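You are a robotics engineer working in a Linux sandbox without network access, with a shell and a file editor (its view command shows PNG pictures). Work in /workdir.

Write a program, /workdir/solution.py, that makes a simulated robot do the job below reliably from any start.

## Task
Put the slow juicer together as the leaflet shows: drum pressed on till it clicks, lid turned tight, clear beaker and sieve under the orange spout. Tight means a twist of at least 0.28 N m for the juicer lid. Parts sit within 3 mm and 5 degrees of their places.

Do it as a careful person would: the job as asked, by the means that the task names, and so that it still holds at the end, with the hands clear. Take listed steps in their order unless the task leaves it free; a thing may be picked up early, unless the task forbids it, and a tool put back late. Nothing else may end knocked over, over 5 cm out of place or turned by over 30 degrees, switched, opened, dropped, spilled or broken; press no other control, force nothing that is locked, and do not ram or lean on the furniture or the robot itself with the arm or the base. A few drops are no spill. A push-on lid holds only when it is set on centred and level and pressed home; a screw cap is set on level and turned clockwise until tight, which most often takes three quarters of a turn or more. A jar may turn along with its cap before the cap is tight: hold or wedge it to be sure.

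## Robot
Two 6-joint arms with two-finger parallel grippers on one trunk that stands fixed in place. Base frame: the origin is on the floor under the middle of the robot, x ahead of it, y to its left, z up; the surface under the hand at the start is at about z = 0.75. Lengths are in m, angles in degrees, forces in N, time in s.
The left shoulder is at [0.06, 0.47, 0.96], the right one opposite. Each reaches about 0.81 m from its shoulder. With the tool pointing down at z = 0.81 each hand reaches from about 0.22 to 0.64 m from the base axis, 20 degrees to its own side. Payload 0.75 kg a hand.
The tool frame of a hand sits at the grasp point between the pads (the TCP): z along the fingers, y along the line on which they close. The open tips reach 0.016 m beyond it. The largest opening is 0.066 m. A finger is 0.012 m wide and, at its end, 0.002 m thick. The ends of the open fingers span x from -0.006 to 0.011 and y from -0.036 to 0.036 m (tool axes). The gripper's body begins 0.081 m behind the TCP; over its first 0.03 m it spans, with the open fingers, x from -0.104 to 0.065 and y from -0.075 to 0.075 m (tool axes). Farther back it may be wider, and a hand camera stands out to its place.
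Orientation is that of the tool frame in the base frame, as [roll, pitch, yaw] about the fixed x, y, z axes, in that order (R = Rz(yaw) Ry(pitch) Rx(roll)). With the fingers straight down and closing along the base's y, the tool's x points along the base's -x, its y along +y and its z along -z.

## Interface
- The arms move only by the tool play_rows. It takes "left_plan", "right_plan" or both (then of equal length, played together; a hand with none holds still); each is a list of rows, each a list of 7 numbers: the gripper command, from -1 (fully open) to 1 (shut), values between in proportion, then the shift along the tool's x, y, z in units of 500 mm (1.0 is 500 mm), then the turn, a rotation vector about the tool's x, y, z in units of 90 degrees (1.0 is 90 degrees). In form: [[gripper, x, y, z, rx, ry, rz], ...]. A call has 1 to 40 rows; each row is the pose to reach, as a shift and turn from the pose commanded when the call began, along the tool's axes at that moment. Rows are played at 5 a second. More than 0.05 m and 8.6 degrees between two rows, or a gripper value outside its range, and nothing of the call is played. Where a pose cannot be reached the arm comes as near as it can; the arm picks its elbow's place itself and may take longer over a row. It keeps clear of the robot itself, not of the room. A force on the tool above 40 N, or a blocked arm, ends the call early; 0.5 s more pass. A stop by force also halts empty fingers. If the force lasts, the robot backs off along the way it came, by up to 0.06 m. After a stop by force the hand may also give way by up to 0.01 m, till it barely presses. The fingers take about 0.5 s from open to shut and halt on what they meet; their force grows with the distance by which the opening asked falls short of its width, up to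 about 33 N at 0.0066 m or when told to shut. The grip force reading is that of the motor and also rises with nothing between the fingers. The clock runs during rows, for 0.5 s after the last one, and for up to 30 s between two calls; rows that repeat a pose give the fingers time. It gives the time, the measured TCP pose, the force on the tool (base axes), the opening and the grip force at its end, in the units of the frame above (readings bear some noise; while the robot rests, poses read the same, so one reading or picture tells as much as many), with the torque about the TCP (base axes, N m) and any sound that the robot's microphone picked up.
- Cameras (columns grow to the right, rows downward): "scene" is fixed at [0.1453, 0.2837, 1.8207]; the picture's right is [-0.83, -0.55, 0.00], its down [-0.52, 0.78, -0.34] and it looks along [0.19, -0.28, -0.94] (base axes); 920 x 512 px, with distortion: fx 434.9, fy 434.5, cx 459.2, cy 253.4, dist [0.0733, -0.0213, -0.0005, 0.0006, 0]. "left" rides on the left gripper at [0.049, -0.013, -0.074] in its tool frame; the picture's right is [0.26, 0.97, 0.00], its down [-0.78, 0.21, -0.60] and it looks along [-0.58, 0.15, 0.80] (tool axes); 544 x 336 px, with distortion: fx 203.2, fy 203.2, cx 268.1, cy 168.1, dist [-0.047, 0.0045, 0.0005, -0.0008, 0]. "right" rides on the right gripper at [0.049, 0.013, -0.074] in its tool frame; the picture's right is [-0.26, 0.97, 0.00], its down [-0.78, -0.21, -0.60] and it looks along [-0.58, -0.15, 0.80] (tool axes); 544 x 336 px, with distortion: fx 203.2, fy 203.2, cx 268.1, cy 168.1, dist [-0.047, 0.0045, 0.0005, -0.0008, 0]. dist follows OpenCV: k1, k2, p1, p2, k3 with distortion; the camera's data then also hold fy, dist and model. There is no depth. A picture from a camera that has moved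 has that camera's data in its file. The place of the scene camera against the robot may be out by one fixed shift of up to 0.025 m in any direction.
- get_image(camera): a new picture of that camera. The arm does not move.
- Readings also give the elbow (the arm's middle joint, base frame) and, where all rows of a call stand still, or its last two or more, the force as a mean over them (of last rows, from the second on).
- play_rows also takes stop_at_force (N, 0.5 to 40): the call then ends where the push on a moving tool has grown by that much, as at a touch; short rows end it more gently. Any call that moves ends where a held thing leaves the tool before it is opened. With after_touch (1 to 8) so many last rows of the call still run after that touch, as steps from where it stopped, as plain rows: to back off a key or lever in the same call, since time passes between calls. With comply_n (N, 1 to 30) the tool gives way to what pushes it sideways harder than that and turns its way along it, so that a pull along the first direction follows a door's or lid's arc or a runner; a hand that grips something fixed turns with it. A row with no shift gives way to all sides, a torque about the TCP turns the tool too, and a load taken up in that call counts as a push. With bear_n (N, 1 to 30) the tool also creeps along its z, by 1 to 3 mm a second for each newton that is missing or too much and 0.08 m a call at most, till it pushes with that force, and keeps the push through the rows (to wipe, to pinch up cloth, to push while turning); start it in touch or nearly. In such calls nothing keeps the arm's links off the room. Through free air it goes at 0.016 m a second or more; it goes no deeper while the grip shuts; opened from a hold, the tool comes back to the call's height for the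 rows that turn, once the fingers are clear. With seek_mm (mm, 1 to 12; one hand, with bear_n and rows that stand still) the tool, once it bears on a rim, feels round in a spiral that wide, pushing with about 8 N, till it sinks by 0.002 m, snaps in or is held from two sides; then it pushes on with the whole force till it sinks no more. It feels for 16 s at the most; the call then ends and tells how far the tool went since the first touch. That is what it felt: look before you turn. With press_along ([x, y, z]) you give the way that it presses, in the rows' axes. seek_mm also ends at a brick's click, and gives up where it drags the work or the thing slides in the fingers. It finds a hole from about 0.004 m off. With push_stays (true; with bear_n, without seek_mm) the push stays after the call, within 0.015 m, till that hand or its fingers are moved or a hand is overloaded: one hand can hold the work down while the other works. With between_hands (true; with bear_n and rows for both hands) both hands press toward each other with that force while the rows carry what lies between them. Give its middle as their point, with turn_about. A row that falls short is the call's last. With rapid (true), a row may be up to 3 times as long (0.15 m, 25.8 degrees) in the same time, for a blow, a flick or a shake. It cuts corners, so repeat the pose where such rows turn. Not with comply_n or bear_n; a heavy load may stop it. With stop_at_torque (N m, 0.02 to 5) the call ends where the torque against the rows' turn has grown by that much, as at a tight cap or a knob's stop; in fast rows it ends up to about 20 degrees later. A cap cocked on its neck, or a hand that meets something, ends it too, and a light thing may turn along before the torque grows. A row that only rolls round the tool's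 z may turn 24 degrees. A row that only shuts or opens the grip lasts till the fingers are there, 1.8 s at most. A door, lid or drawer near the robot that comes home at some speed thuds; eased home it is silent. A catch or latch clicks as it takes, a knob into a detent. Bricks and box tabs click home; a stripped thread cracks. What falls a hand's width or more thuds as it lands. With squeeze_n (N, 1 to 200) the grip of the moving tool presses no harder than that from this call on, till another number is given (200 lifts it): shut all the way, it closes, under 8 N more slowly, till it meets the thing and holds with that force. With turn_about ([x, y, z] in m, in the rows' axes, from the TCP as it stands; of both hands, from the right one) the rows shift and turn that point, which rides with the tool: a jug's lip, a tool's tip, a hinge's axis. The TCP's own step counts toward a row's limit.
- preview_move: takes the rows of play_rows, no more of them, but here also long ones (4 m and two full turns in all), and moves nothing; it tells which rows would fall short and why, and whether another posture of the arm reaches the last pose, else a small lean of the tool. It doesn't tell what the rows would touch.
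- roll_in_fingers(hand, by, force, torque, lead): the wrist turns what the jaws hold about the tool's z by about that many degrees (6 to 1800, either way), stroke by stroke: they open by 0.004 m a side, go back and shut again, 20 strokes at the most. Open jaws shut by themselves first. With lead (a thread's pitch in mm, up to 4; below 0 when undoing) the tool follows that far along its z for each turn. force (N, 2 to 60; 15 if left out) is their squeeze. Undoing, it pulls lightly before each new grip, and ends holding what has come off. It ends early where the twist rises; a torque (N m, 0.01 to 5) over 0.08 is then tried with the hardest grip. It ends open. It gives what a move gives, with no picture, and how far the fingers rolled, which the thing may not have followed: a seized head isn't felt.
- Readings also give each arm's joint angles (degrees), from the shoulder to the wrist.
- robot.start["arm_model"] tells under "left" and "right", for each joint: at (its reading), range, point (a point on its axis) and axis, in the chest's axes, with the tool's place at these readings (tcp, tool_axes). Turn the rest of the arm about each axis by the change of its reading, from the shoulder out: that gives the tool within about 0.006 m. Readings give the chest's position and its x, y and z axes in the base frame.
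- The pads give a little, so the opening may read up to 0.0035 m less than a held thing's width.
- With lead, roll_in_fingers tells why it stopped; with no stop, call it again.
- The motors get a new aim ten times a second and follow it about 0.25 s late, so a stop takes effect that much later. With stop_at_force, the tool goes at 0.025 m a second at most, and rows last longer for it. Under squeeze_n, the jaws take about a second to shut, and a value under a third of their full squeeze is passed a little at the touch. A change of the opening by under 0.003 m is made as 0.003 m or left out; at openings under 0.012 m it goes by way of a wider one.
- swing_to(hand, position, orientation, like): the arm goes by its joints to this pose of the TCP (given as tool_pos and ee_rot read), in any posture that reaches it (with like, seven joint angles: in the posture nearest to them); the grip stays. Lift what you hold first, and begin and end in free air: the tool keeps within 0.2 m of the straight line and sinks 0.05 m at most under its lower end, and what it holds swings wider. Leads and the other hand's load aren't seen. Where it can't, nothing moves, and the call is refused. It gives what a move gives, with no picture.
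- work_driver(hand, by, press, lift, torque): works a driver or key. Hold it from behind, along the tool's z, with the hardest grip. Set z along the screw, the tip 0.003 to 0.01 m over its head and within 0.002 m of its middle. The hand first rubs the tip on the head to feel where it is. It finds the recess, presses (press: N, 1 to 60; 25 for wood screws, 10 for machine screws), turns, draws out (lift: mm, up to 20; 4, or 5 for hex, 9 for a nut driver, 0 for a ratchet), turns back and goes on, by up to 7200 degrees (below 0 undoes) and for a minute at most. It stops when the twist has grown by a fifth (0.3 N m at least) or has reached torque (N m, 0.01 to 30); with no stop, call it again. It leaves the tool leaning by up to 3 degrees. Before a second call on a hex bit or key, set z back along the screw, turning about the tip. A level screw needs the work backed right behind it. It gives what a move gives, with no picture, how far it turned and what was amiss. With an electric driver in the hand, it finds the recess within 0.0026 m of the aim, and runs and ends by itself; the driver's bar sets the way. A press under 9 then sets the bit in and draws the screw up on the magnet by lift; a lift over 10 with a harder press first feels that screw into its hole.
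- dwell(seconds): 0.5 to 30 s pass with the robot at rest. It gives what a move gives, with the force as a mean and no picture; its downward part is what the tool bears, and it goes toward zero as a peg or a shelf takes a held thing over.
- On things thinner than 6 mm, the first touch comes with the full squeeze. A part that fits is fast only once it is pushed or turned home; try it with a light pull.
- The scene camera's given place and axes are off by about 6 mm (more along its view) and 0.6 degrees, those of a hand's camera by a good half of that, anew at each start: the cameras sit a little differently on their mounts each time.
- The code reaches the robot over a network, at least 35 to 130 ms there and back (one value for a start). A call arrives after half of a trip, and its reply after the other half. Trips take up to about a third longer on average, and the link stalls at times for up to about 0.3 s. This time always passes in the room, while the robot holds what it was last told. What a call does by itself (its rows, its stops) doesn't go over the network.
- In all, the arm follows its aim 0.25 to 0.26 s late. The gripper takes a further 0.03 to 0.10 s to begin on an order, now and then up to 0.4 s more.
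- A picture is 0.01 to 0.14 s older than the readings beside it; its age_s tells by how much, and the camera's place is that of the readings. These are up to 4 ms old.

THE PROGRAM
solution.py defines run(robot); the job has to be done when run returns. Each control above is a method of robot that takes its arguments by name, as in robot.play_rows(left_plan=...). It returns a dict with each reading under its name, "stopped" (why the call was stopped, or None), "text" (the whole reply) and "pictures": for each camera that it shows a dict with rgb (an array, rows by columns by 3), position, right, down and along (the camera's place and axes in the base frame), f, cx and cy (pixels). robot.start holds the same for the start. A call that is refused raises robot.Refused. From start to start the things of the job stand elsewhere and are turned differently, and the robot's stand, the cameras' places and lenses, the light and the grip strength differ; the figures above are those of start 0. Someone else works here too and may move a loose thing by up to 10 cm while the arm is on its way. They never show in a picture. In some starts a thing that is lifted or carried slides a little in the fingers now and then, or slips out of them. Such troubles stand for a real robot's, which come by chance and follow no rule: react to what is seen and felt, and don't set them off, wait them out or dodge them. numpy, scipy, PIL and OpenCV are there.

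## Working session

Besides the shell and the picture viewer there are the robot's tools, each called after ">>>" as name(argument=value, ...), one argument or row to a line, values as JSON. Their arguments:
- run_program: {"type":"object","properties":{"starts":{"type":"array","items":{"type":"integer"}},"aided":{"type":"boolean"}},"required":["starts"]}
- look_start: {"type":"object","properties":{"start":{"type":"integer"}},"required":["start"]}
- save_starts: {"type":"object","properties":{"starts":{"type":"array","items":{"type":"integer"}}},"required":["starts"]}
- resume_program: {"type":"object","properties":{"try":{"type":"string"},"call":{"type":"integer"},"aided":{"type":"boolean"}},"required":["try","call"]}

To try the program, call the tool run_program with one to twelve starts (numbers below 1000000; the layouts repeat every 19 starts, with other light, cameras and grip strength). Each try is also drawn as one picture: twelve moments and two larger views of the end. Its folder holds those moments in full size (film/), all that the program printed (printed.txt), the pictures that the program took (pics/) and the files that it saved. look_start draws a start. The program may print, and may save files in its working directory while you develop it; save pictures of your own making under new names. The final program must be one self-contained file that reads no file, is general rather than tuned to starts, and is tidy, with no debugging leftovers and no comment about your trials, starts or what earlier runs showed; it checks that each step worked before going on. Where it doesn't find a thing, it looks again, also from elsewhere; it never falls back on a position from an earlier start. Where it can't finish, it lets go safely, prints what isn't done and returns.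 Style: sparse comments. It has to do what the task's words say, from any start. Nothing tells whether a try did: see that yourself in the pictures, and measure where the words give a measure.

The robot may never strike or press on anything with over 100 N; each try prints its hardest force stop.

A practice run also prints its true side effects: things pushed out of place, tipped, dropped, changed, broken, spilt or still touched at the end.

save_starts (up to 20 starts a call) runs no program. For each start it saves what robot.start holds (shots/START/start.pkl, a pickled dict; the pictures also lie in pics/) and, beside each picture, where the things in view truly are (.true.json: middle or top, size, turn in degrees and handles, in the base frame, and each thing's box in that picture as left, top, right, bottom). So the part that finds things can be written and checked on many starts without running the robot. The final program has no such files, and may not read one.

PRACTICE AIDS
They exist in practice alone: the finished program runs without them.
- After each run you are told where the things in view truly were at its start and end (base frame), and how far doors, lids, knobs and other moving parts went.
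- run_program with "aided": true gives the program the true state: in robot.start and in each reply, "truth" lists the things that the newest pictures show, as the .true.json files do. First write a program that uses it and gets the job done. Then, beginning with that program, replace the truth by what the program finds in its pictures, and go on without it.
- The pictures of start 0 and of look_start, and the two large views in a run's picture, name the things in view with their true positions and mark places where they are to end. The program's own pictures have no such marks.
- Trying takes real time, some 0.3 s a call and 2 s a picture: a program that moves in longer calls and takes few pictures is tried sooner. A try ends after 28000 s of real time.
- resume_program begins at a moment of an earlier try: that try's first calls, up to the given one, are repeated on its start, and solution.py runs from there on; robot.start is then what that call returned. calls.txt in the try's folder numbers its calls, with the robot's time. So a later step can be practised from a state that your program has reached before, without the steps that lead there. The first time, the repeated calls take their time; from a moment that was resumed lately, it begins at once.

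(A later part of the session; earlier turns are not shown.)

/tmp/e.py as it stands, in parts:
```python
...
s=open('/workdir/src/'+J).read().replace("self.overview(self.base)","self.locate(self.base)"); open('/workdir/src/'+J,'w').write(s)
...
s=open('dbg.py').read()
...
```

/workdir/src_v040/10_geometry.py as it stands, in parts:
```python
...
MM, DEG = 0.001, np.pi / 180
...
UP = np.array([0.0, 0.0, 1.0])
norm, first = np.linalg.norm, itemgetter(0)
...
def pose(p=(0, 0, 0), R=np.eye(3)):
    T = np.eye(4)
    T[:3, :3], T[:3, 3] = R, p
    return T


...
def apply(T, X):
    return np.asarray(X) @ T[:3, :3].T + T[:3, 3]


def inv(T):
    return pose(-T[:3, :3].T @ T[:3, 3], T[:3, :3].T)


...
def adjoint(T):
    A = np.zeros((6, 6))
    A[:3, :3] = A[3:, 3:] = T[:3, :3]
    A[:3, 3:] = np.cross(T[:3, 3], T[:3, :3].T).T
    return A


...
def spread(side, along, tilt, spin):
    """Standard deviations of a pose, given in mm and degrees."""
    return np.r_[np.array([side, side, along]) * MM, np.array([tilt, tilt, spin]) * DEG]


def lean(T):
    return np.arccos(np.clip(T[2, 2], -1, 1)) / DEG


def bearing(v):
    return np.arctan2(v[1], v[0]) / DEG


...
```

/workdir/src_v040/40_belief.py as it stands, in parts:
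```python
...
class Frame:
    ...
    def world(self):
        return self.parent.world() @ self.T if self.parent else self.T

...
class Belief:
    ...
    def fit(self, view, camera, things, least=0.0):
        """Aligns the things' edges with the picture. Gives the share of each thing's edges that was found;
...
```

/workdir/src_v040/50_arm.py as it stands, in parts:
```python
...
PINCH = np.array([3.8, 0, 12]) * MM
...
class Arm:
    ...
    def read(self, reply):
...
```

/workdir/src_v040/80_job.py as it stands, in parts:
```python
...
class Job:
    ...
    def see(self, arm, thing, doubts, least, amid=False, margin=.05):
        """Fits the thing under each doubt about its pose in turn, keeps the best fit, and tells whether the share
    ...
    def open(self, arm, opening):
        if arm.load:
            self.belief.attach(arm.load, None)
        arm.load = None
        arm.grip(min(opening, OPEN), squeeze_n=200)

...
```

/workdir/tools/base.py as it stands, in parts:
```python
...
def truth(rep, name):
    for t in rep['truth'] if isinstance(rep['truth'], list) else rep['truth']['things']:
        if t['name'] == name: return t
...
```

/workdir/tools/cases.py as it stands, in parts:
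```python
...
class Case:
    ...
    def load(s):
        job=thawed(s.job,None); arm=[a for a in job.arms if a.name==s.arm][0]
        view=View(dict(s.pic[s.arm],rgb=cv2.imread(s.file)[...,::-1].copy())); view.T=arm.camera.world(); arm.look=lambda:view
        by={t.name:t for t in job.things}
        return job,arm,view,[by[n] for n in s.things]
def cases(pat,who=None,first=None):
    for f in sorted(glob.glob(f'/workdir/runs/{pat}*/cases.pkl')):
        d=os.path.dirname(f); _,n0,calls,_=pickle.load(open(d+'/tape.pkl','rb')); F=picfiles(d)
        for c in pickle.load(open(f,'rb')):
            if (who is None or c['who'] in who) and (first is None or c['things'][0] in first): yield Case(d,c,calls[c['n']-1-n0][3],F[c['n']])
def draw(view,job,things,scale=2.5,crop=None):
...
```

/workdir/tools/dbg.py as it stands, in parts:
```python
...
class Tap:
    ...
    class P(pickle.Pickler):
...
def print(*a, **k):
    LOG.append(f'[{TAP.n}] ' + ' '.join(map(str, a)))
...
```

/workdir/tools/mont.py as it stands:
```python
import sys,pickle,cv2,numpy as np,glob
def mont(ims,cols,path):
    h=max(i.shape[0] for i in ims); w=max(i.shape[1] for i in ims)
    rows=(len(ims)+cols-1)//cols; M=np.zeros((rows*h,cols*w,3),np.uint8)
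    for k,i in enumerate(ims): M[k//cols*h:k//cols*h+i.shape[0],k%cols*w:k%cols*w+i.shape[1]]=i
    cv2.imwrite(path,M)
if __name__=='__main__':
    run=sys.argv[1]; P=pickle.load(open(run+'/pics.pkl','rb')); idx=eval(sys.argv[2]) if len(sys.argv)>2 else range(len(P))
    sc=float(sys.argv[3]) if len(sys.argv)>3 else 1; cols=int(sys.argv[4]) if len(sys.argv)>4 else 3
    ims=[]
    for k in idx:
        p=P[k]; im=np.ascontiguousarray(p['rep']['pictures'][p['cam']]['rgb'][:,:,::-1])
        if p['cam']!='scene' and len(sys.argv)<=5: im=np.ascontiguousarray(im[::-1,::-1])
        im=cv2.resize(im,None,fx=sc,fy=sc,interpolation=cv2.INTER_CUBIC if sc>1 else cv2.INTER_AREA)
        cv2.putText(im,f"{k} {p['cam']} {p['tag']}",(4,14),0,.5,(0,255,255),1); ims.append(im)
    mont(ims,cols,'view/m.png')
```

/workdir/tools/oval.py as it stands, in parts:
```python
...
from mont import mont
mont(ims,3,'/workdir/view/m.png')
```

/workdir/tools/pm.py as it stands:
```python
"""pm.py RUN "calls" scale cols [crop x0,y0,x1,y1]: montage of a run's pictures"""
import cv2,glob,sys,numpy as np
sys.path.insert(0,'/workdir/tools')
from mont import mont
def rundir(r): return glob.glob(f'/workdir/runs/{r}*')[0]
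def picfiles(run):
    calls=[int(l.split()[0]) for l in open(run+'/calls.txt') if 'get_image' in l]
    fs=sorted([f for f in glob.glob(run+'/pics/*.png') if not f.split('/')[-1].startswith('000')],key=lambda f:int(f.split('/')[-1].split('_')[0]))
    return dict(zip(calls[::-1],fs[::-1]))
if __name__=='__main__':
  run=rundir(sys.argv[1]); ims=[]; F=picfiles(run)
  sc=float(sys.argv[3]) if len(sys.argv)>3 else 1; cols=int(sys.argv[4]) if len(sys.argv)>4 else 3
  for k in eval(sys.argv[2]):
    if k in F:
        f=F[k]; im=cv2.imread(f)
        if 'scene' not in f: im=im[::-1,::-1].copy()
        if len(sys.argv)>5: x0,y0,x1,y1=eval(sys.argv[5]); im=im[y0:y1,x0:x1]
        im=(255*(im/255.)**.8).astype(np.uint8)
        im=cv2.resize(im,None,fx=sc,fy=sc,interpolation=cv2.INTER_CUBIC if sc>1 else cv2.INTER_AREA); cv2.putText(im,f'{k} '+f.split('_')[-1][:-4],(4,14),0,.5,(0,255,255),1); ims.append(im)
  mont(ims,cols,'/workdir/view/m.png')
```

```bash
cd /workdir; grep -nE "LOCATED|base at|pull|Base" runs/041_start75/log.txt | cut -c1-190 | head -60; awk '/before drum/{f=1} f&&/Drum: it catches/{n++} f&&n<1' runs/041_start75/log.txt | grep -v "fit" | cut -c1-190 | head -70
```

```text
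5:[4]   LOCATED left tray [369.4, 391.5, 750.0] 2.5 ([0.375, 0.385, 0.756], [0.75, 0.762], -91.0, 0)
11:[7]   LOCATED right tray [369.1, -265.0, 750.0] 1.0 ([0.386, -0.266, 0.756], [0.75, 0.762], -91.0, 0)
16:[9]   LOCATED base [487.4, 59.4, 750.0] 0.6 ([0.5, 0.055, 0.813], [0.75, 0.876], -90.0, 0)
40:[28]   base at [0.497 0.064 0.75 ] 0.5 ([0.5, 0.055, 0.813], [0.75, 0.876], -90.0, 0)
47:[35]      play l pull [453.9, 68.4, 869.8] F [1.5, -2.3, -1.8] T [-0.13, 0.15, -0.21] w 5.2
49:[37]      play l pull [454.0, 68.3, 869.8] F [2.7, -3.0, -4.8] T [-0.17, -0.06, -0.29] w 5.2
51:[39]      play l pull [453.6, 68.4, 869.7] F [3.4, -4.8, -8.5] T [-0.21, -0.12, -0.19] w 5.2
53:[41]      play l pull [441.8, 73.7, 870.4] F [16.8, -11.2, -8.0] T [-0.1, -0.09, -0.29] w 4.8
55:[43]      play l pull [422.0, 78.0, 871.6] F [15.7, -8.8, -11.6] T [-0.03, -0.14, -0.27] w 4.8
58:[45]      play l pull [375.4, 59.5, 882.8] F [0.6, -0.5, -0.8] T [0.03, -0.08, 0.02] w 0.0
64:[51] Base: the base is not where it was; looking again.
70:[54]   LOCATED base [453.2, 77.2, 750.0] 3.2 ([0.458, 0.069, 0.813], [0.75, 0.876], -87.0, 0)
78:[59]   base at [0.454 0.078 0.75 ] 2.8 ([0.458, 0.069, 0.813], [0.75, 0.876], -87.0, 0)
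83:[64]      play l pull [411.4, 80.7, 870.2] F [-0.1, -1.2, -2.1] T [-0.15, -0.04, -0.24] w 5.2
85:[66]      play l pull [411.2, 80.8, 870.3] F [1.8, -2.9, -6.9] T [-0.19, -0.19, -0.27] w 5.2
87:[68]      play l pull [410.1, 81.3, 870.4] F [2.2, -4.0, -7.6] T [-0.21, -0.12, -0.27] w 4.8
89:[70]      play l pull [402.4, 84.3, 870.8] F [16.0, -10.9, -8.1] T [-0.08, -0.02, -0.39] w 5.2
92:[72]      play l pull [362.1, 70.0, 882.0] F [0.9, -1.6, 0.8] T [0.06, 0.07, 0.01] w 0.0
101:[80]   base at [0.431 0.084 0.75 ] 3.1 ([0.437, 0.076, 0.813], [0.75, 0.876], -87.0, 0)
106:[85]      play l pull [388.5, 85.0, 868.7] F [0.9, -3.0, -5.2] T [-0.19, -0.11, -0.15] w 5.2
108:[87]      play l pull [387.4, 85.9, 868.7] F [3.6, -4.1, -6.8] T [-0.14, 0.0, -0.26] w 5.2
110:[89]      play l pull [387.0, 86.1, 868.8] F [2.7, -2.9, -10.2] T [-0.22, -0.09, -0.24] w 5.2
112:[91]      play l pull [381.5, 87.5, 869.1] F [15.8, -9.6, -9.9] T [-0.07, 0.03, -0.39] w 5.2
114:[93]      play l pull [360.6, 87.0, 869.8] F [16.0, -4.9, -10.4] T [0.07, -0.2, -0.26] w 4.8
116:[95]      play l pull [332.5, 78.1, 870.5] F [16.1, -1.5, -11.7] T [0.09, -0.29, -0.05] w 4.1
118:[97]      play l pull [303.0, 67.3, 871.8] F [14.6, -0.8, -11.5] T [0.09, -0.34, -0.1] w 3.3
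120:[99]      play l pull [287.1, 59.8, 872.7] F [9.7, -1.5, -12.0] T [0.06, -0.02, -0.15] w 3.0
130:[107]   base at [0.331 0.073 0.75 ] 17.5 ([0.334, 0.065, 0.813], [0.75, 0.876], -73.0, 0)
138:[112]   base at [0.331 0.071 0.75 ] 17.6 ([0.334, 0.065, 0.813], [0.75, 0.876], -73.0, 0)
[190] == [190] before drum  cpu 33
[190]   choose drum left [0.5, 20.0, -1.0, -47.8, -30.0]
[190]   choose drum right [inf, 20.0, -1.0, 112.2, 130.0]
[191]      move l 10 by [82.9, 265.8, -14.9] miss [1.3, -0.0, 1.7] F [0.3, -1.5, 0.7] w 65.9 
[193]      move l 4 by [7.8, -9.6, -43.8] miss [0.5, 1.5, -0.5] F [1.6, -0.1, -1.4] w 22.2 
[195]      move l 1 by [0.1, -2.0, -2.2] miss [-0.1, -0.4, -0.3] F [1.7, 0.0, -1.4] w 22.2 
[196]      move l 6 by [6.1, -6.1, -24.9] miss [0.1, 0.3, 0.4] F [-0.5, -0.6, -1.3] w 22.2 
[197]   held 2.2
[198]      move l 6 by [0.1, -0.4, 25.0] miss [-0.9, -0.3, -0.3] F [-0.7, -0.7, -0.9] w 2.2 
[199]     watch drum belief [196.6, 329.5, -72.9] 1.4 true [195.7, 332.3, -74.0] 1 yaw -13.0
[200]      move l 20 by [-86.0, -381.7, 127.0] miss [-2.6, -1.6, -0.6] F [0.0, -2.2, -2.3] w 2.2  off [-8.5, 3.7, 56.1]
[201]     watch drum belief [-7.6, 5.3, 55.9] 0.6 true [-7.4, 6.5, 56.0] 1 yaw 8.0
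[202]      move l 5 by [8.2, -3.0, -22.4] miss [-2.1, 1.0, -0.6] F [-0.2, -0.2, -1.1] w 2.2  off [-1.9, 1.7, 33.4]
[203]     watch drum belief [-1.9, 1.5, 33.2] 0.3 true [-1.6, 1.5, 33.0] 0 yaw 8.0
[204]      move l 2 by [2.1, -0.9, -3.3] miss [-0.9, -1.0, -0.3] F [1.5, -3.6, -0.9] w 2.2  off [-1.4, -0.9, 29.5]
[205]      move l 1 by [0.9, 1.1, 0.3] miss [-0.7, 0.4, -0.3] F [-0.9, 0.7, -1.9] w 2.2  off [-0.6, 0.7, 29.7]
[206]      move l 2 by [0.7, -0.4, -4.9] miss [-1.3, 0.9, -0.8] F [-2.6, 4.1, -2.6] w 2.2  off [-1.1, 1.2, 23.9]
[207]      move l 2 by [1.3, -0.8, -4.1] miss [-0.8, 0.0, -0.2] F [0.0, 0.9, -1.2] w 2.2  off [-0.7, 0.2, 19.7]
[208]      move l 2 by [0.8, 0.0, -4.7] miss [-0.4, 0.2, -0.6] F [-1.6, 2.9, -2.9] w 2.2  off [-0.6, 0.4, 14.4]
[209]     watch drum belief [-0.4, 0.7, 14.3] 0.1 true [-0.7, 1.2, 14.0] 0 yaw 8.0
[210]      move l 2 by [0.4, -0.3, -5.4] miss [0.4, -0.9, 0.8] F [0.5, -1.1, -0.7] w 2.2  off [0.2, -1.0, 9.7]
[211]      move l 3 by [-0.4, 0.9, -6.2] miss [0.2, -1.1, 5.0] F [-1.9, 3.7, 3.2] w 2.2  off [0.4, -1.5, 8.5]
[212]      move l 17 by [-0.2, 1.1, -2.9] miss [0.2, -0.8, 3.1] F [-0.4, 2.0, -0.7] w 2.2  off [-0.2, -1.0, 8.5]
[213]      move l 2 by [-0.2, 0.8, -5.4] miss [-0.1, -1.0, 4.9] F [-0.4, 0.3, 3.2] w 2.2  off [0.1, -1.4, 8.2]
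[214]     watch drum belief [0.6, -0.9, 8.9] 1.9 true [-1.0, 0.3, 8.0] 2 yaw 8.0
[215]      move l 3 by [1.1, 0.9, 6.9] miss [0.2, 1.2, -0.4] F [-2.1, 3.9, -2.0] w 2.2  off [0.4, 1.3, 14.6]
[216]     watch drum belief [0.6, 0.8, 13.9] 0.8 true [0.6, 1.9, 13.0] 1 yaw 8.0
[217]      move l 1 by [-0.8, -1.5, -0.6] miss [0.4, -0.1, -0.8] F [0.3, -1.2, -1.5] w 2.2  off [0.0, -0.1, 13.0]
[218]      move l 2 by [-0.4, 0.2, -5.1] miss [1.2, -0.4, 1.7] F [-0.2, 0.7, 0.0] w 2.2  off [1.1, -1.0, 9.5]
[219]      move l 3 by [-1.2, 0.5, -6.7] miss [0.7, -1.1, 5.4] F [-2.1, 0.6, 5.0] w 2.2  off [0.7, -1.6, 8.4]
[220]      move l 17 by [-0.7, 1.1, -3.0] miss [0.6, -0.7, 3.1] F [-0.5, 2.4, -0.3] w 2.2  off [0.5, -1.2, 8.3]
[221]      move l 2 by [-0.6, 0.7, -5.4] miss [0.4, -0.9, 5.3] F [-0.6, -0.4, 3.0] w 2.2  off [0.3, -1.5, 8.2]
[222]     watch drum belief [0.6, -1.0, 8.7] 1.4 true [0.0, -0.0, 8.0] 2 yaw 8.0
[223]      move l 3 by [0.4, 0.8, 6.5] miss [0.1, 0.1, -0.8] F [0.2, -2.9, -0.9] w 2.2  off [-0.2, 0.1, 13.9]
[224]     watch drum belief [-0.3, -0.5, 13.0] 1.1 true [0.0, -0.0, 12.0] 1 yaw 8.0
[225]      move l 2 by [-0.6, -0.1, -5.8] miss [1.2, -0.2, 1.3] F [-0.4, 0.9, -0.7] w 2.2  off [0.9, -0.6, 9.1]
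[226]      move l 3 by [-1.1, 0.2, -6.3] miss [0.2, -1.0, 5.4] F [-2.4, 4.5, 3.3] w 2.2  off [0.3, -1.4, 8.3]
[227]      move l 17 by [-0.2, 1.0, -3.1] miss [0.5, -0.9, 3.4] F [0.8, -1.9, 2.1] w 2.2  off [0.2, -1.3, 8.5]
[228]      move l 2 by [-0.5, 0.9, -5.4] miss [0.3, -1.1, 4.9] F [-1.0, 0.1, 2.9] w 2.2  off [0.1, -1.5, 8.0]
[229]     watch drum belief [0.7, -1.0, 8.8] 1.6 true [0.0, -0.0, 8.0] 2 yaw 9.0
[230]      move l 3 by [1.2, 0.7, 6.7] miss [-0.0, 0.6, -0.2] F [0.8, -0.9, -1.6] w 1.9  off [0.0, 0.4, 14.5]
[231]     watch drum belief [0.1, -0.6, 13.4] 1.2 true [0.3, 1.0, 12.0] 1 yaw 9.0
[232]      move l 2 by [-0.1, -0.7, -6.0] miss [1.0, -0.0, 1.4] F [1.4, -0.9, -0.6] w 1.9  off [0.7, -0.3, 9.7]
[233]      move l 3 by [-1.0, 0.1, -6.6] miss [0.7, -1.4, 5.0] F [-0.9, 0.5, 4.2] w 2.2  off [0.4, -1.9, 8.0]
[234]      move l 17 by [-0.7, 1.4, -3.1] miss [0.8, -1.1, 3.3] F [-1.1, 1.8, 1.6] w 2.2  off [0.3, -1.6, 8.1]
[235]      move l 2 by [-0.8, 1.1, -5.3] miss [0.4, -1.3, 4.9] F [-1.8, 3.7, 1.7] w 1.9  off [0.4, -1.8, 7.9]
[236]     watch drum belief [0.6, -0.9, 8.7] 1.4 true [0.0, -0.0, 8.0] 2 yaw 11.0
```

```bash
cd /workdir; cat tools/cases.py | head -60; python3 - <<'E'
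import re,glob,numpy as np
for f in sorted(glob.glob('runs/0[34][271]_*/log.txt')):
    L=open(f).read().split('\n'); d=[];s=[]
    for l in L:
        m=re.search(r'watch (drum|seal) belief \[(.*?)\] \S+ true \[(.*?)\] (\S+) yaw (\S+)',l)
        if m:
            b,t=np.array(eval(m[2])),np.array(eval(m[3]))
            if np.hypot(*t[:2])<30:
                if m[1]=='drum': d.append(int(float(m[5])))
                else: s.append(round(float(np.linalg.norm(b-t))))
    print(f[5:16],'drum yaw',d[:8],'seal err',s[:8])
E
```

```text
"""load see() cases with the current src"""
import glob,pickle,sys,cv2,os
os.environ.setdefault('OMP_NUM_THREADS','1')
sys.path.insert(0,'/workdir/tools')
from pm import picfiles
G={'__name__':'sol'}
exec(''.join(open(f).read() for f in sorted(glob.glob('/workdir/src/*.py'))),G)
_d=open('/workdir/tools/dbg.py').read()
exec('import pickle,zlib\n'+_d[_d.index('def mm('):_d.index('def checkpoint')],G)
globals().update({k:v for k,v in G.items() if not k.startswith('__')})
np.set_printoptions(precision=2,suppress=True,linewidth=200)
class Case:
    def __init__(s,d,c,pics,F): s.__dict__.update(c); s.d=d; s.tag=d.split('start')[-1]; s.pic=pics; s.file=F
    def load(s):
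        job=thawed(s.job,None); arm=[a for a in job.arms if a.name==s.arm][0]
        view=View(dict(s.pic[s.arm],rgb=cv2.imread(s.file)[...,::-1].copy())); view.T=arm.camera.world(); arm.look=lambda:view
        by={t.name:t for t in job.things}
        return job,arm,view,[by[n] for n in s.things]
def cases(pat,who=None,first=None):
    for f in sorted(glob.glob(f'/workdir/runs/{pat}*/cases.pkl')):
        d=os.path.dirname(f); _,n0,calls,_=pickle.load(open(d+'/tape.pkl','rb')); F=picfiles(d)
        for c in pickle.load(open(f,'rb')):
            if (who is None or c['who'] in who) and (first is None or c['things'][0] in first): yield Case(d,c,calls[c['n']-1-n0][3],F[c['n']])
def draw(view,job,things,scale=2.5,crop=None):
    im=cv2.resize((255*(view.rgb[...,::-1]/255.)**.8).astype(np.uint8),None,fx=scale,fy=scale,interpolation=cv2.INTER_CUBIC); B=job.belief.bodies()
    for k,t in enumerate(things):
        for p in view.trace(t.shape,t.world(),B)[2]: cv2.circle(im,tuple(((p+.5)*scale-.5).round().astype(int)),1,[(0,0,255),(0,255,255),(255,0,0),(255,0,255)][min(k,1)],-1)
    if crop:
        c=(view.project(apply(things[0].world(),things[0].shape.middle))*scale).astype(int); h=int(crop*scale)
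        im=cv2.copyMakeBorder(im,h,h,h,h,0)[c[1]:c[1]+2*h,c[0]:c[0]+2*h]
    return im[::-1,::-1].copy()
031_start43 drum yaw [] seal err [1, 1]
032_start45 drum yaw [1, 2, 1, 1] seal err [2, 1, 1, 2]
032_start46 drum yaw [0, 0, 0, 0] seal err [1, 3, 3, 3]
032_start47 drum yaw [-1, 0, 1, 0] seal err [3, 2, 2, 2]
032_start48 drum yaw [-1, -1, 0, -1] seal err [3, 3, 3, 3]
032_start49 drum yaw [0, 1, 1, 1] seal err [1, 1, 0, 2]
032_start50 drum yaw [-1, 0, 0, 0] seal err [1, 1, 1, 3]
032_start51 drum yaw [0, 0, 0, 0] seal err [1, 1, 1, 2]
032_start52 drum yaw [0, 0, 0, 0] seal err [1, 1, 1, 2]
032_start53 drum yaw [0, 0, 0, 1] seal err [2, 2, 2, 3]
032_start54 drum yaw [0, 0, 0, 0] seal err [1, 1, 1, 2]
032_start55 drum yaw [] seal err []
032_start56 drum yaw [0, 0, 1, 0] seal err [1, 1, 1, 3]
037_start55 drum yaw [1, 1, 1, 1] seal err [1, 0, 1, 1]
037_start57 drum yaw [-1, -1, 0, -1] seal err [1, 1, 1, 3, 4, 9, 6, 4]
037_start58 drum yaw [0, 0, 1, 0] seal err [1, 1, 2, 2]
037_start59 drum yaw [0, 1, 1, 1] seal err [1, 1, 2, 2]
037_start60 drum yaw [-1, 0, 0, 0] seal err [2, 2, 2, 3]
037_start61 drum yaw [-1, -1, -1, 0] seal err [1, 1, 2, 2]
037_start62 drum yaw [-1, 0, 0, 0] seal err [1, 1, 1, 2, 3, 3]
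037_start63 drum yaw [1, 1, 0, 0] seal err [4, 4, 3, 4]
037_start64 drum yaw [0, 0, 1, 0] seal err [1, 1, 1, 2]
037_start65 drum yaw [] seal err []
037_start66 drum yaw [0, 0, 1, 0] seal err [3, 3, 3, 3]
037_start67 drum yaw [-6, -5, 1, 0] seal err [3, 3, 3, 3]
041_start68 drum yaw [0, 1, 0, 1] seal err [1, 0, 1, 7, 7, 9, 9, 9]
041_start69 drum yaw [0, 0, 1, 0] seal err [1, 1, 1, 3]
041_start70 drum yaw [0, 0, 0, 1] seal err [1, 1, 1, 5, 6, 10, 18]
041_start71 drum yaw [1, 0, 0, 0] seal err [1, 1, 1, 2]
041_start72 drum yaw [-1, 0, 0, 0] seal err [2, 2, 2, 3]
041_start73 drum yaw [0, 0, 0, 1] seal err [2, 1, 2, 12, 14, 13]
041_start74 drum yaw [0, 0, 0, 0] seal err [1, 1, 0, 3]
041_start75 drum yaw [8, 8, 8, 8, 8, 8, 8, 9] seal err [0, 1, 0, 2]
041_start76 drum yaw [-1, 0, 0, -1] seal err [0, 0, 1, 5, 5, 5, 4]
041_start77 drum yaw [-1, 0, 0, -1] seal err [0, 2, 1, 2]
041_start78 drum yaw [0, 1, 0, 1] seal err [1, 1, 1, 2]
041_start79 drum yaw [0, 0, 1, 1] seal err [1, 1, 1, 4, 3, 3]
```

```bash
cd /workdir; cat > /tmp/d1.py <<'E'
import sys; sys.path.insert(0,'/workdir/tools')
from cases import *
from mont import mont
ims=[]
for c in list(cases('041_start75',first=['drum']))[:6]+list(cases('037_start67',first=['drum']))[:6]:
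    job,arm,view,things=c.load()
    r=job.see(arm,things[0],*c.args,**c.kw); view.T=arm.camera.world()
    t=c.truth.get('drum')
    print(c.tag,c.n,c.who,r,'yaw',round(bearing(things[0].world()[:3,0]),1),t and t['yaw']+90,'sd',np.sqrt(np.diag(job.belief.P)[things[0].columns])[5]/DEG)
    ims.append(cv2.putText(draw(view,job,things[:1],1),f'{c.tag} {c.n}',(4,14),0,.5,(0,255,255),1))
mont(ims,3,'/workdir/view/m.png')
E
python3 /tmp/d1.py; grep -n "fit drum" runs/041_start75/log.txt | head -12 | cut -c1-150
```

```text
75 192 approach True yaw -0.2 -1.0 sd 0.3965153090373917
75 194 approach True yaw -0.4 -1.0 sd 0.39262504823200883
75 199 watch True yaw -3.1 4.0 sd 0.22188313132881526
75 201 watch True yaw 18.1 25.0 sd 0.2148653229626851
75 203 watch True yaw 17.5 25.0 sd 0.21263072795960908
75 209 watch True yaw 18.1 25.0 sd 0.21411325940117407
67 159 approach True yaw 3.4 3.0 sd 0.40766328977002975
67 161 approach True yaw 3.4 3.0 sd 0.39972823968011895
67 168 watch True yaw 4.7 -2.0 sd 0.19277842021110636
67 170 watch True yaw -6.3 -12.0 sd 0.18695285550534319
67 172 watch True yaw -10.7 -11.0 sd 0.18229442939343707
67 179 watch True yaw -4.8 -5.0 sd 0.17956118297616608
268:[192]    fit drum 0.59 d1.9
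269:[192]    fit drum 0.59 d2.0
271:[194]    fit drum 0.58 d0.4
272:[194]    fit drum 0.58 d0.4
277:[199]    fit drum 0.53 d5.2
278:[199]    fit drum 0.54 d5.4
281:[201]    fit drum 0.59 d0.6; base 0.67 d2.3; clear  0.44 d2.2; black  0.61 d2.7; sieve 0.65 d2.2
282:[201]    fit drum 0.59 d0.6; base 0.67 d2.3; clear  0.44 d2.2; black  0.61 d2.8; sieve 0.65 d2.2
285:[203]    fit drum 0.59 d0.1; base 0.70 d0.4; clear  0.46 d0.5; black  0.62 d0.4; sieve 0.57 d0.4
286:[203]    fit drum 0.59 d0.1; base 0.70 d0.4; clear  0.46 d0.5; black  0.62 d0.4; sieve 0.56 d0.4
293:[209]    fit drum 0.61 d0.2; base 0.68 d0.3; clear  0.42 d0.3; black  0.61 d0.4; sieve 0.46 d0.3
294:[209]    fit drum 0.60 d0.4; base 0.68 d0.3; clear  0.42 d0.3; black  0.60 d0.4; sieve 0.46 d0.3
```

View /workdir/view/m.png

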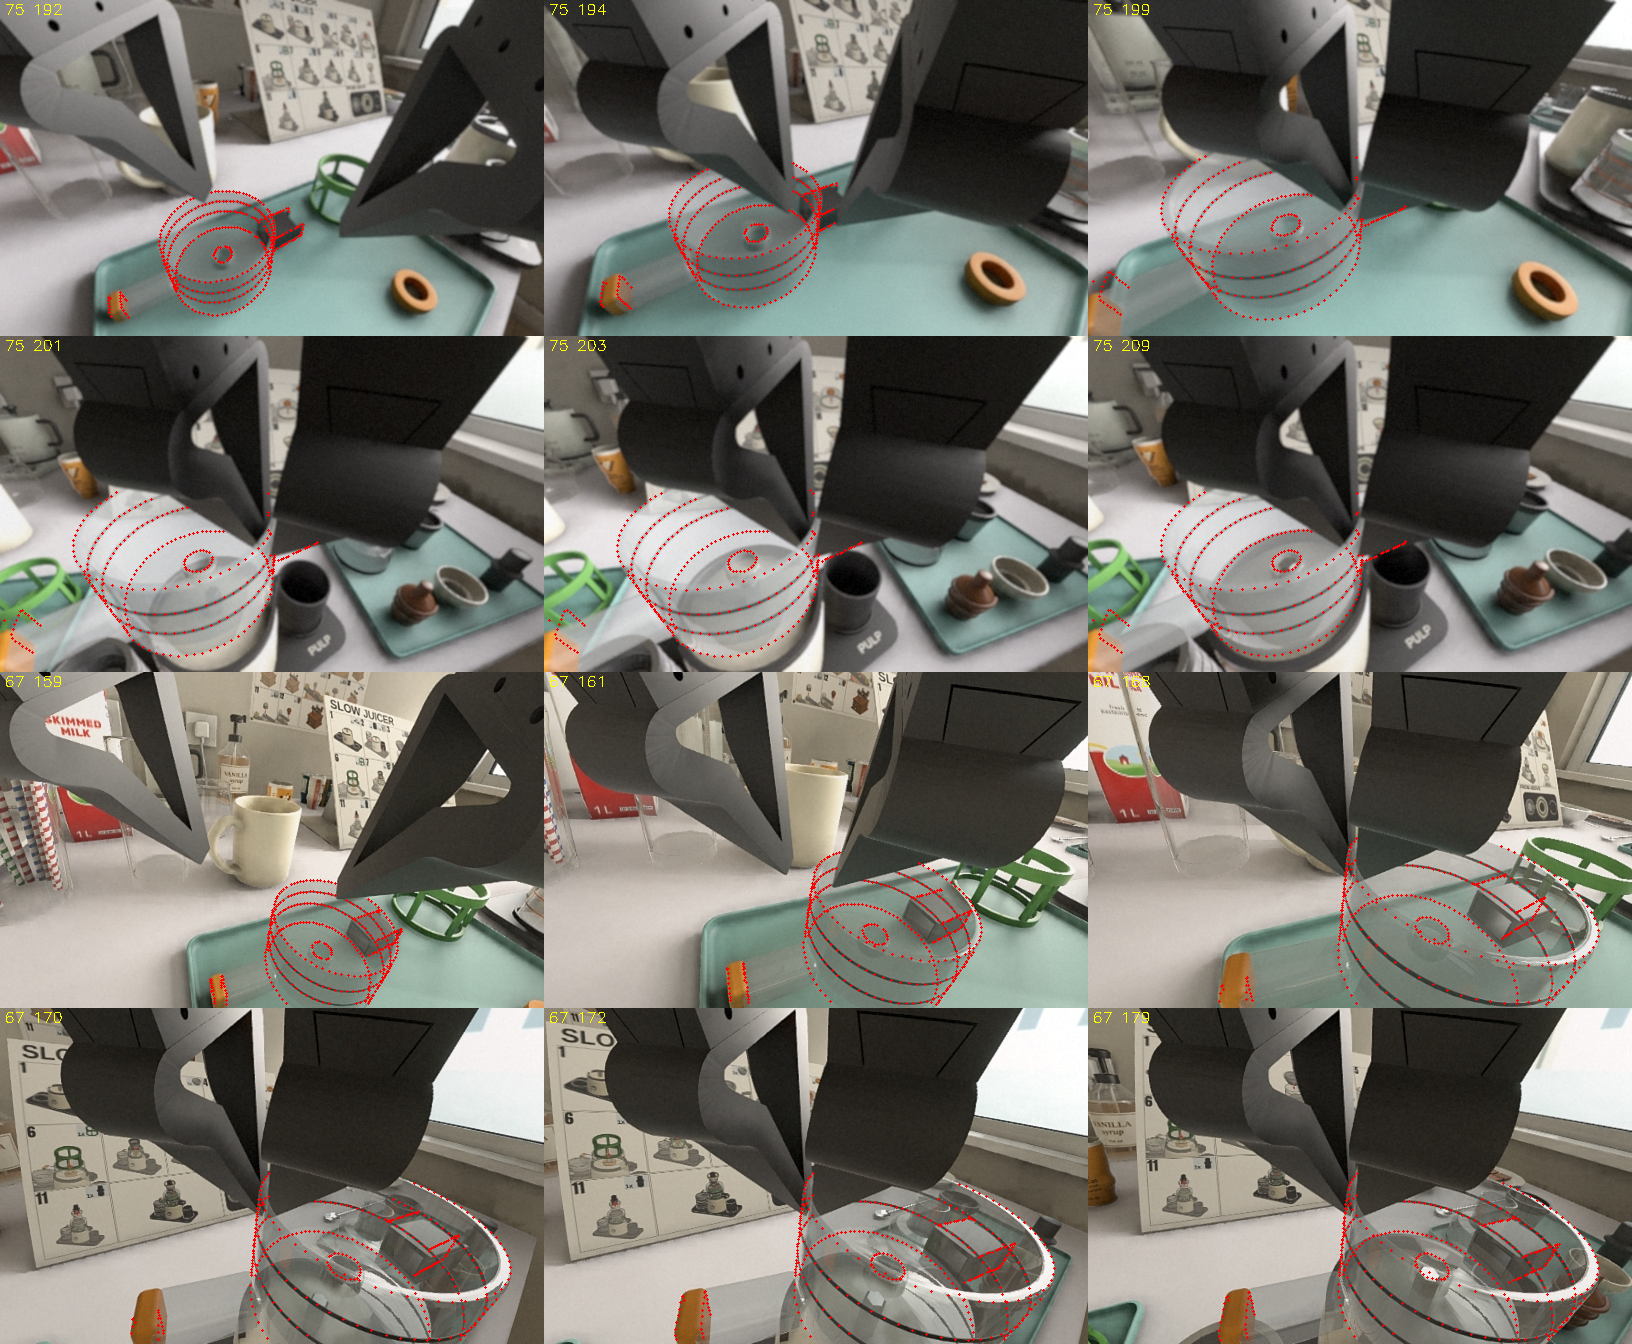

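```bash
cd /workdir; cat > /tmp/d2.py <<'E'
import sys; sys.path.insert(0,'/workdir/tools')
from cases import *
import collections
def run(c,prev,mode):
    job,arm,view,things=c.load(); part=things[0]; B=job.belief; T0=part.world()
    if mode:
        B.P[part.columns,part.columns]-=np.diag(spread(1,.7,1.5,1.5)**2)
        A=adjoint(pose(apply(inv(part.T),PINCH)))
        B.P[part.columns,part.columns]+=A@np.diag(spread(*mode)**2)@A.T
        def loosen(frame,sigma,keep=1.): B.P[frame.columns,frame.columns]+=A@np.diag(sigma**2)@A.T
        B.loosen=loosen
    sh=[]; fit=B.fit
    def f(*a): r=fit(*a); sh.append(r[0]); return r
    B.fit=f
    job.see(arm,part,*c.args,**c.kw); T=part.world(); t=c.truth[part.name]
    dy=(t['yaw']-prev['yaw']+180)%360-180
    d=(T@pose(part.height/2*UP))[:3,3]-(T0@pose(part.height/2*UP))[:3,3]
    return dy,bearing(T[:3,0])-bearing(T0[:3,0]),sh,lean(T)-t['tilt'],d
MODES=[None,(.7,.7,1.5,4),(.7,.7,2,3)]
R=collections.defaultdict(list)
for pat in ('032','037','041'):
    last={}
    for c in cases(pat,first=sys.argv[1].split(',')):
        n=c.things[0]
        if c.who=='approach' and n in c.truth: last[n]=c.truth[n]
        elif c.who=='watch' and n in last and n in c.truth:
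            prev=last.pop(n); out=[run(c,prev,m) for m in MODES]
            print(c.tag,n,'true dyaw',out[0][0],' | '.join('%5.1f %s lean%+.1f'%(o[1],np.round(o[2],2),o[3]) for o in out),flush=True)
            R[n].append([(o[1]-o[0],o[3],max(o[2])) for o in out])
for n,v in R.items(): v=np.array(v); print(n,'rms yaw',np.sqrt((v[...,0]**2).mean(0)),'max',abs(v[...,0]).max(0),'lean rms',np.sqrt((v[...,1]**2).mean(0)),'share',v[...,2].mean(0))
E
python3 /tmp/d2.py drum
```

```text
Traceback (most recent call last):
  File "/tmp/d2.py", line 27, in <module>
    prev=last.pop(n); out=[run(c,prev,m) for m in MODES]
                           ~~~^^^^^^^^^^
  File "/tmp/d2.py", line 15, in run
    job.see(arm,part,*c.args,**c.kw); T=part.world(); t=c.truth[part.name]
                               ^^^^
AttributeError: 'Case' object has no attribute 'kw'
```

```bash
cd /workdir; cat > /tmp/d3.py <<'E'
import sys; sys.path.insert(0,'/workdir/tools')
from cases import *
from mont import mont
ims=[]
for pat in ('041_start68','041_start70','041_start73','041_start76'):
  for c in [c for c in cases(pat,who=['watch'],first=['seal'])][1:7]:
    job,arm,view,things=c.load()
    r=job.see(arm,things[0],*c.args,**c.kw); view.T=arm.camera.world()
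    ims.append(cv2.putText(draw(view,job,things[:1],2,70),f'{c.tag} {c.n}',(4,14),0,.5,(0,255,255),1))
  while len(ims)%6: ims.append(ims[-1]*0)
mont(ims,6,'/workdir/view/m.png')
E
python3 /tmp/d3.py; awk '/before seal/{f=1} /before cage/{f=0} f' runs/041_start73/log.txt | grep -v "  fit" | cut -c1-150 | sed -n 8,40p
```

```text
[198]      move l 3 by [1.1, -2.5, -13.7] miss [0.1, 1.0, 0.2] F [-1.0, 2.6, -0.4] w 52.0 
[199]   held 29.1
[200]      move l 6 by [0.3, 0.2, 24.8] miss [-0.5, -0.6, -0.1] F [1.2, -0.9, -1.6] w 29.1 
[201]     watch seal belief [-42.8, 251.9, -75.9] 0.8 true [-47.8, 250.0, -76.0] 0 yaw 4.0
[202]      move l 20 by [18.7, -252.5, 143.1] miss [-0.7, 0.0, 5.5] F [-4.6, 12.2, -4.3] w 29.1  off [-1.8, 3.2, 73.5]
[203]     watch seal belief [-1.7, 2.0, 74.7] 0.4 true [-1.2, 1.9, 73.0] 1 yaw -16.0
[204]      move l 6 by [1.6, -2.2, -30.7] miss [-0.1, -0.2, -2.1] F [-1.8, 5.3, -1.3] w 29.1  off [-0.1, -0.1, 41.8]
[205]     watch seal belief [-0.0, -0.1, 42.0] 0.5 true [1.0, 0.1, 41.0] 1 yaw -16.0
[206]      move l 2 by [0.0, 0.3, -5.4] miss [0.3, -1.1, -1.6] F [2.0, -3.4, 0.6] w 29.1  off [0.4, -1.0, 35.0]
[207]      move l 2 by [-0.3, 1.0, -3.7] miss [-0.1, -0.5, 0.3] F [-0.3, 1.1, -0.6] w 29.1  off [0.0, -0.6, 31.6]
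[208]      move l 2 by [0.1, 0.5, -5.6] miss [0.1, -0.1, 0.3] F [-0.6, 0.8, -1.5] w 29.1  off [0.2, -0.2, 26.3]
[209]     watch seal belief [0.1, -0.3, 26.2] 0.3 true [1.1, -0.9, 25.0] 2 yaw -16.0
[210]      move l 2 by [-0.1, 0.2, -5.4] miss [-0.5, 1.3, -3.2] F [-0.8, 0.4, -0.1] w 32.0  off [-0.7, 1.4, 17.6]
[211]      move l 1 by [0.5, -1.3, -2.2] miss [0.2, 0.5, -1.6] F [-0.8, -0.3, -0.1] w 33.0  off [0.2, 0.5, 13.8]
[212]      move l 2 by [-0.2, -0.5, -3.8] miss [-0.5, 1.0, -1.0] F [1.4, -2.8, -0.2] w 33.0  off [-0.6, 1.0, 9.0]
[213]     watch seal belief [-4.4, 6.8, 15.9] 7.9 true [0.9, 1.1, 7.0] 2 yaw -16.0
[214]      move l 10 by [2.6, -5.6, 6.4] miss [-1.8, 1.3, -5.4] F [0.0, -0.7, 0.2] w 32.8  off [-2.1, 1.3, 16.4]
[215]     watch seal belief [-3.9, 3.8, 17.0] 7.6 true [2.5, -3.7, 7.0] 3 yaw -20.0
[216]      move l 7 by [2.0, -2.9, 4.9] miss [-2.8, 1.6, -4.1] F [-2.1, 3.8, -0.4] w 32.8  off [-3.0, 1.5, 16.8]
[217]      move l 2 by [2.8, -1.6, 4.1] miss [-2.8, 1.4, -3.9] F [-1.6, 2.5, -1.2] w 32.8  off [-3.1, 1.2, 17.1]
[218]      move l 2 by [2.8, -1.4, 3.9] miss [-2.7, 1.3, -3.8] F [-1.1, 2.2, -1.8] w 32.8  off [-2.9, 1.1, 17.1]
[219]      move l 2 by [2.7, -1.3, 3.8] miss [-2.1, 0.8, -3.6] F [0.0, -0.7, -0.7] w 32.8  off [-2.3, 0.6, 17.3]
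[220]      move l 2 by [2.0, -0.8, -3.6] miss [-2.1, -0.7, 2.7] F [-0.7, 2.2, 1.2] w 32.8  off [-2.0, -0.9, 16.4]
[221]      move l 3 by [2.1, 0.7, -6.3] miss [-1.8, -1.4, 6.2] F [-4.0, 6.9, -0.1] w 32.8  off [-1.6, -1.6, 16.2]
[222]      move l 25 by [1.8, 1.4, -3.0] miss [-1.2, -2.4, 2.3] F [-0.5, 0.9, -0.9] w 32.5  off [-0.8, -2.5, 15.5]
[223]      move l 3 by [1.2, 2.4, -5.5] miss [-1.5, -2.6, 5.4] F [-2.6, 3.2, 0.4] w 32.5  off [-1.1, -2.8, 15.4]
[224]     watch seal belief [-4.9, 4.8, 15.3] 4.5 true [1.4, -2.9, 7.0] 3 yaw -21.0
[225]    call 225 says stopped in row 9 (left hand): the held thing left the tool; the commanded pose is now the measured one | stopped in row 9 (left
[225] Seal: it slipped out of the fingers.
[227]      move l 10 by [-3.8, 14.4, 55.8] miss [0.7, -1.0, -3.3] F [0.9, -4.0, -0.7] w 27.8 
[227]   recovered
[228]      move l 23 by [-42.5, 550.8, 158.0] miss [0.7, -0.5, 1.7] F [-0.6, -0.4, -0.6] w 27.8 
[230]      move r 18 by [26.9, 410.1, -169.5] miss [1.4, -1.7, 0.6] F [-2.1, -4.3, -1.7] w 22.9 Traceback (most recent call last):
  File "/tmp/d3.py", line 9, in <module>
    ims.append(cv2.putText(draw(view,job,things[:1],2,70),f'{c.tag} {c.n}',(4,14),0,.5,(0,255,255),1))
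                           ~~~~^^^^^^^^^^^^^^^^^^^^^^^^^^
  File "/workdir/tools/cases.py", line 29, in draw
    c=(view.project(apply(things[0].world(),things[0].shape.middle))*scale).astype(int); h=int(crop*scale)
                                            ^^^^^^^^^^^^^^^^^^^^^^
AttributeError: 'Squashed' object has no attribute 'middle'
```

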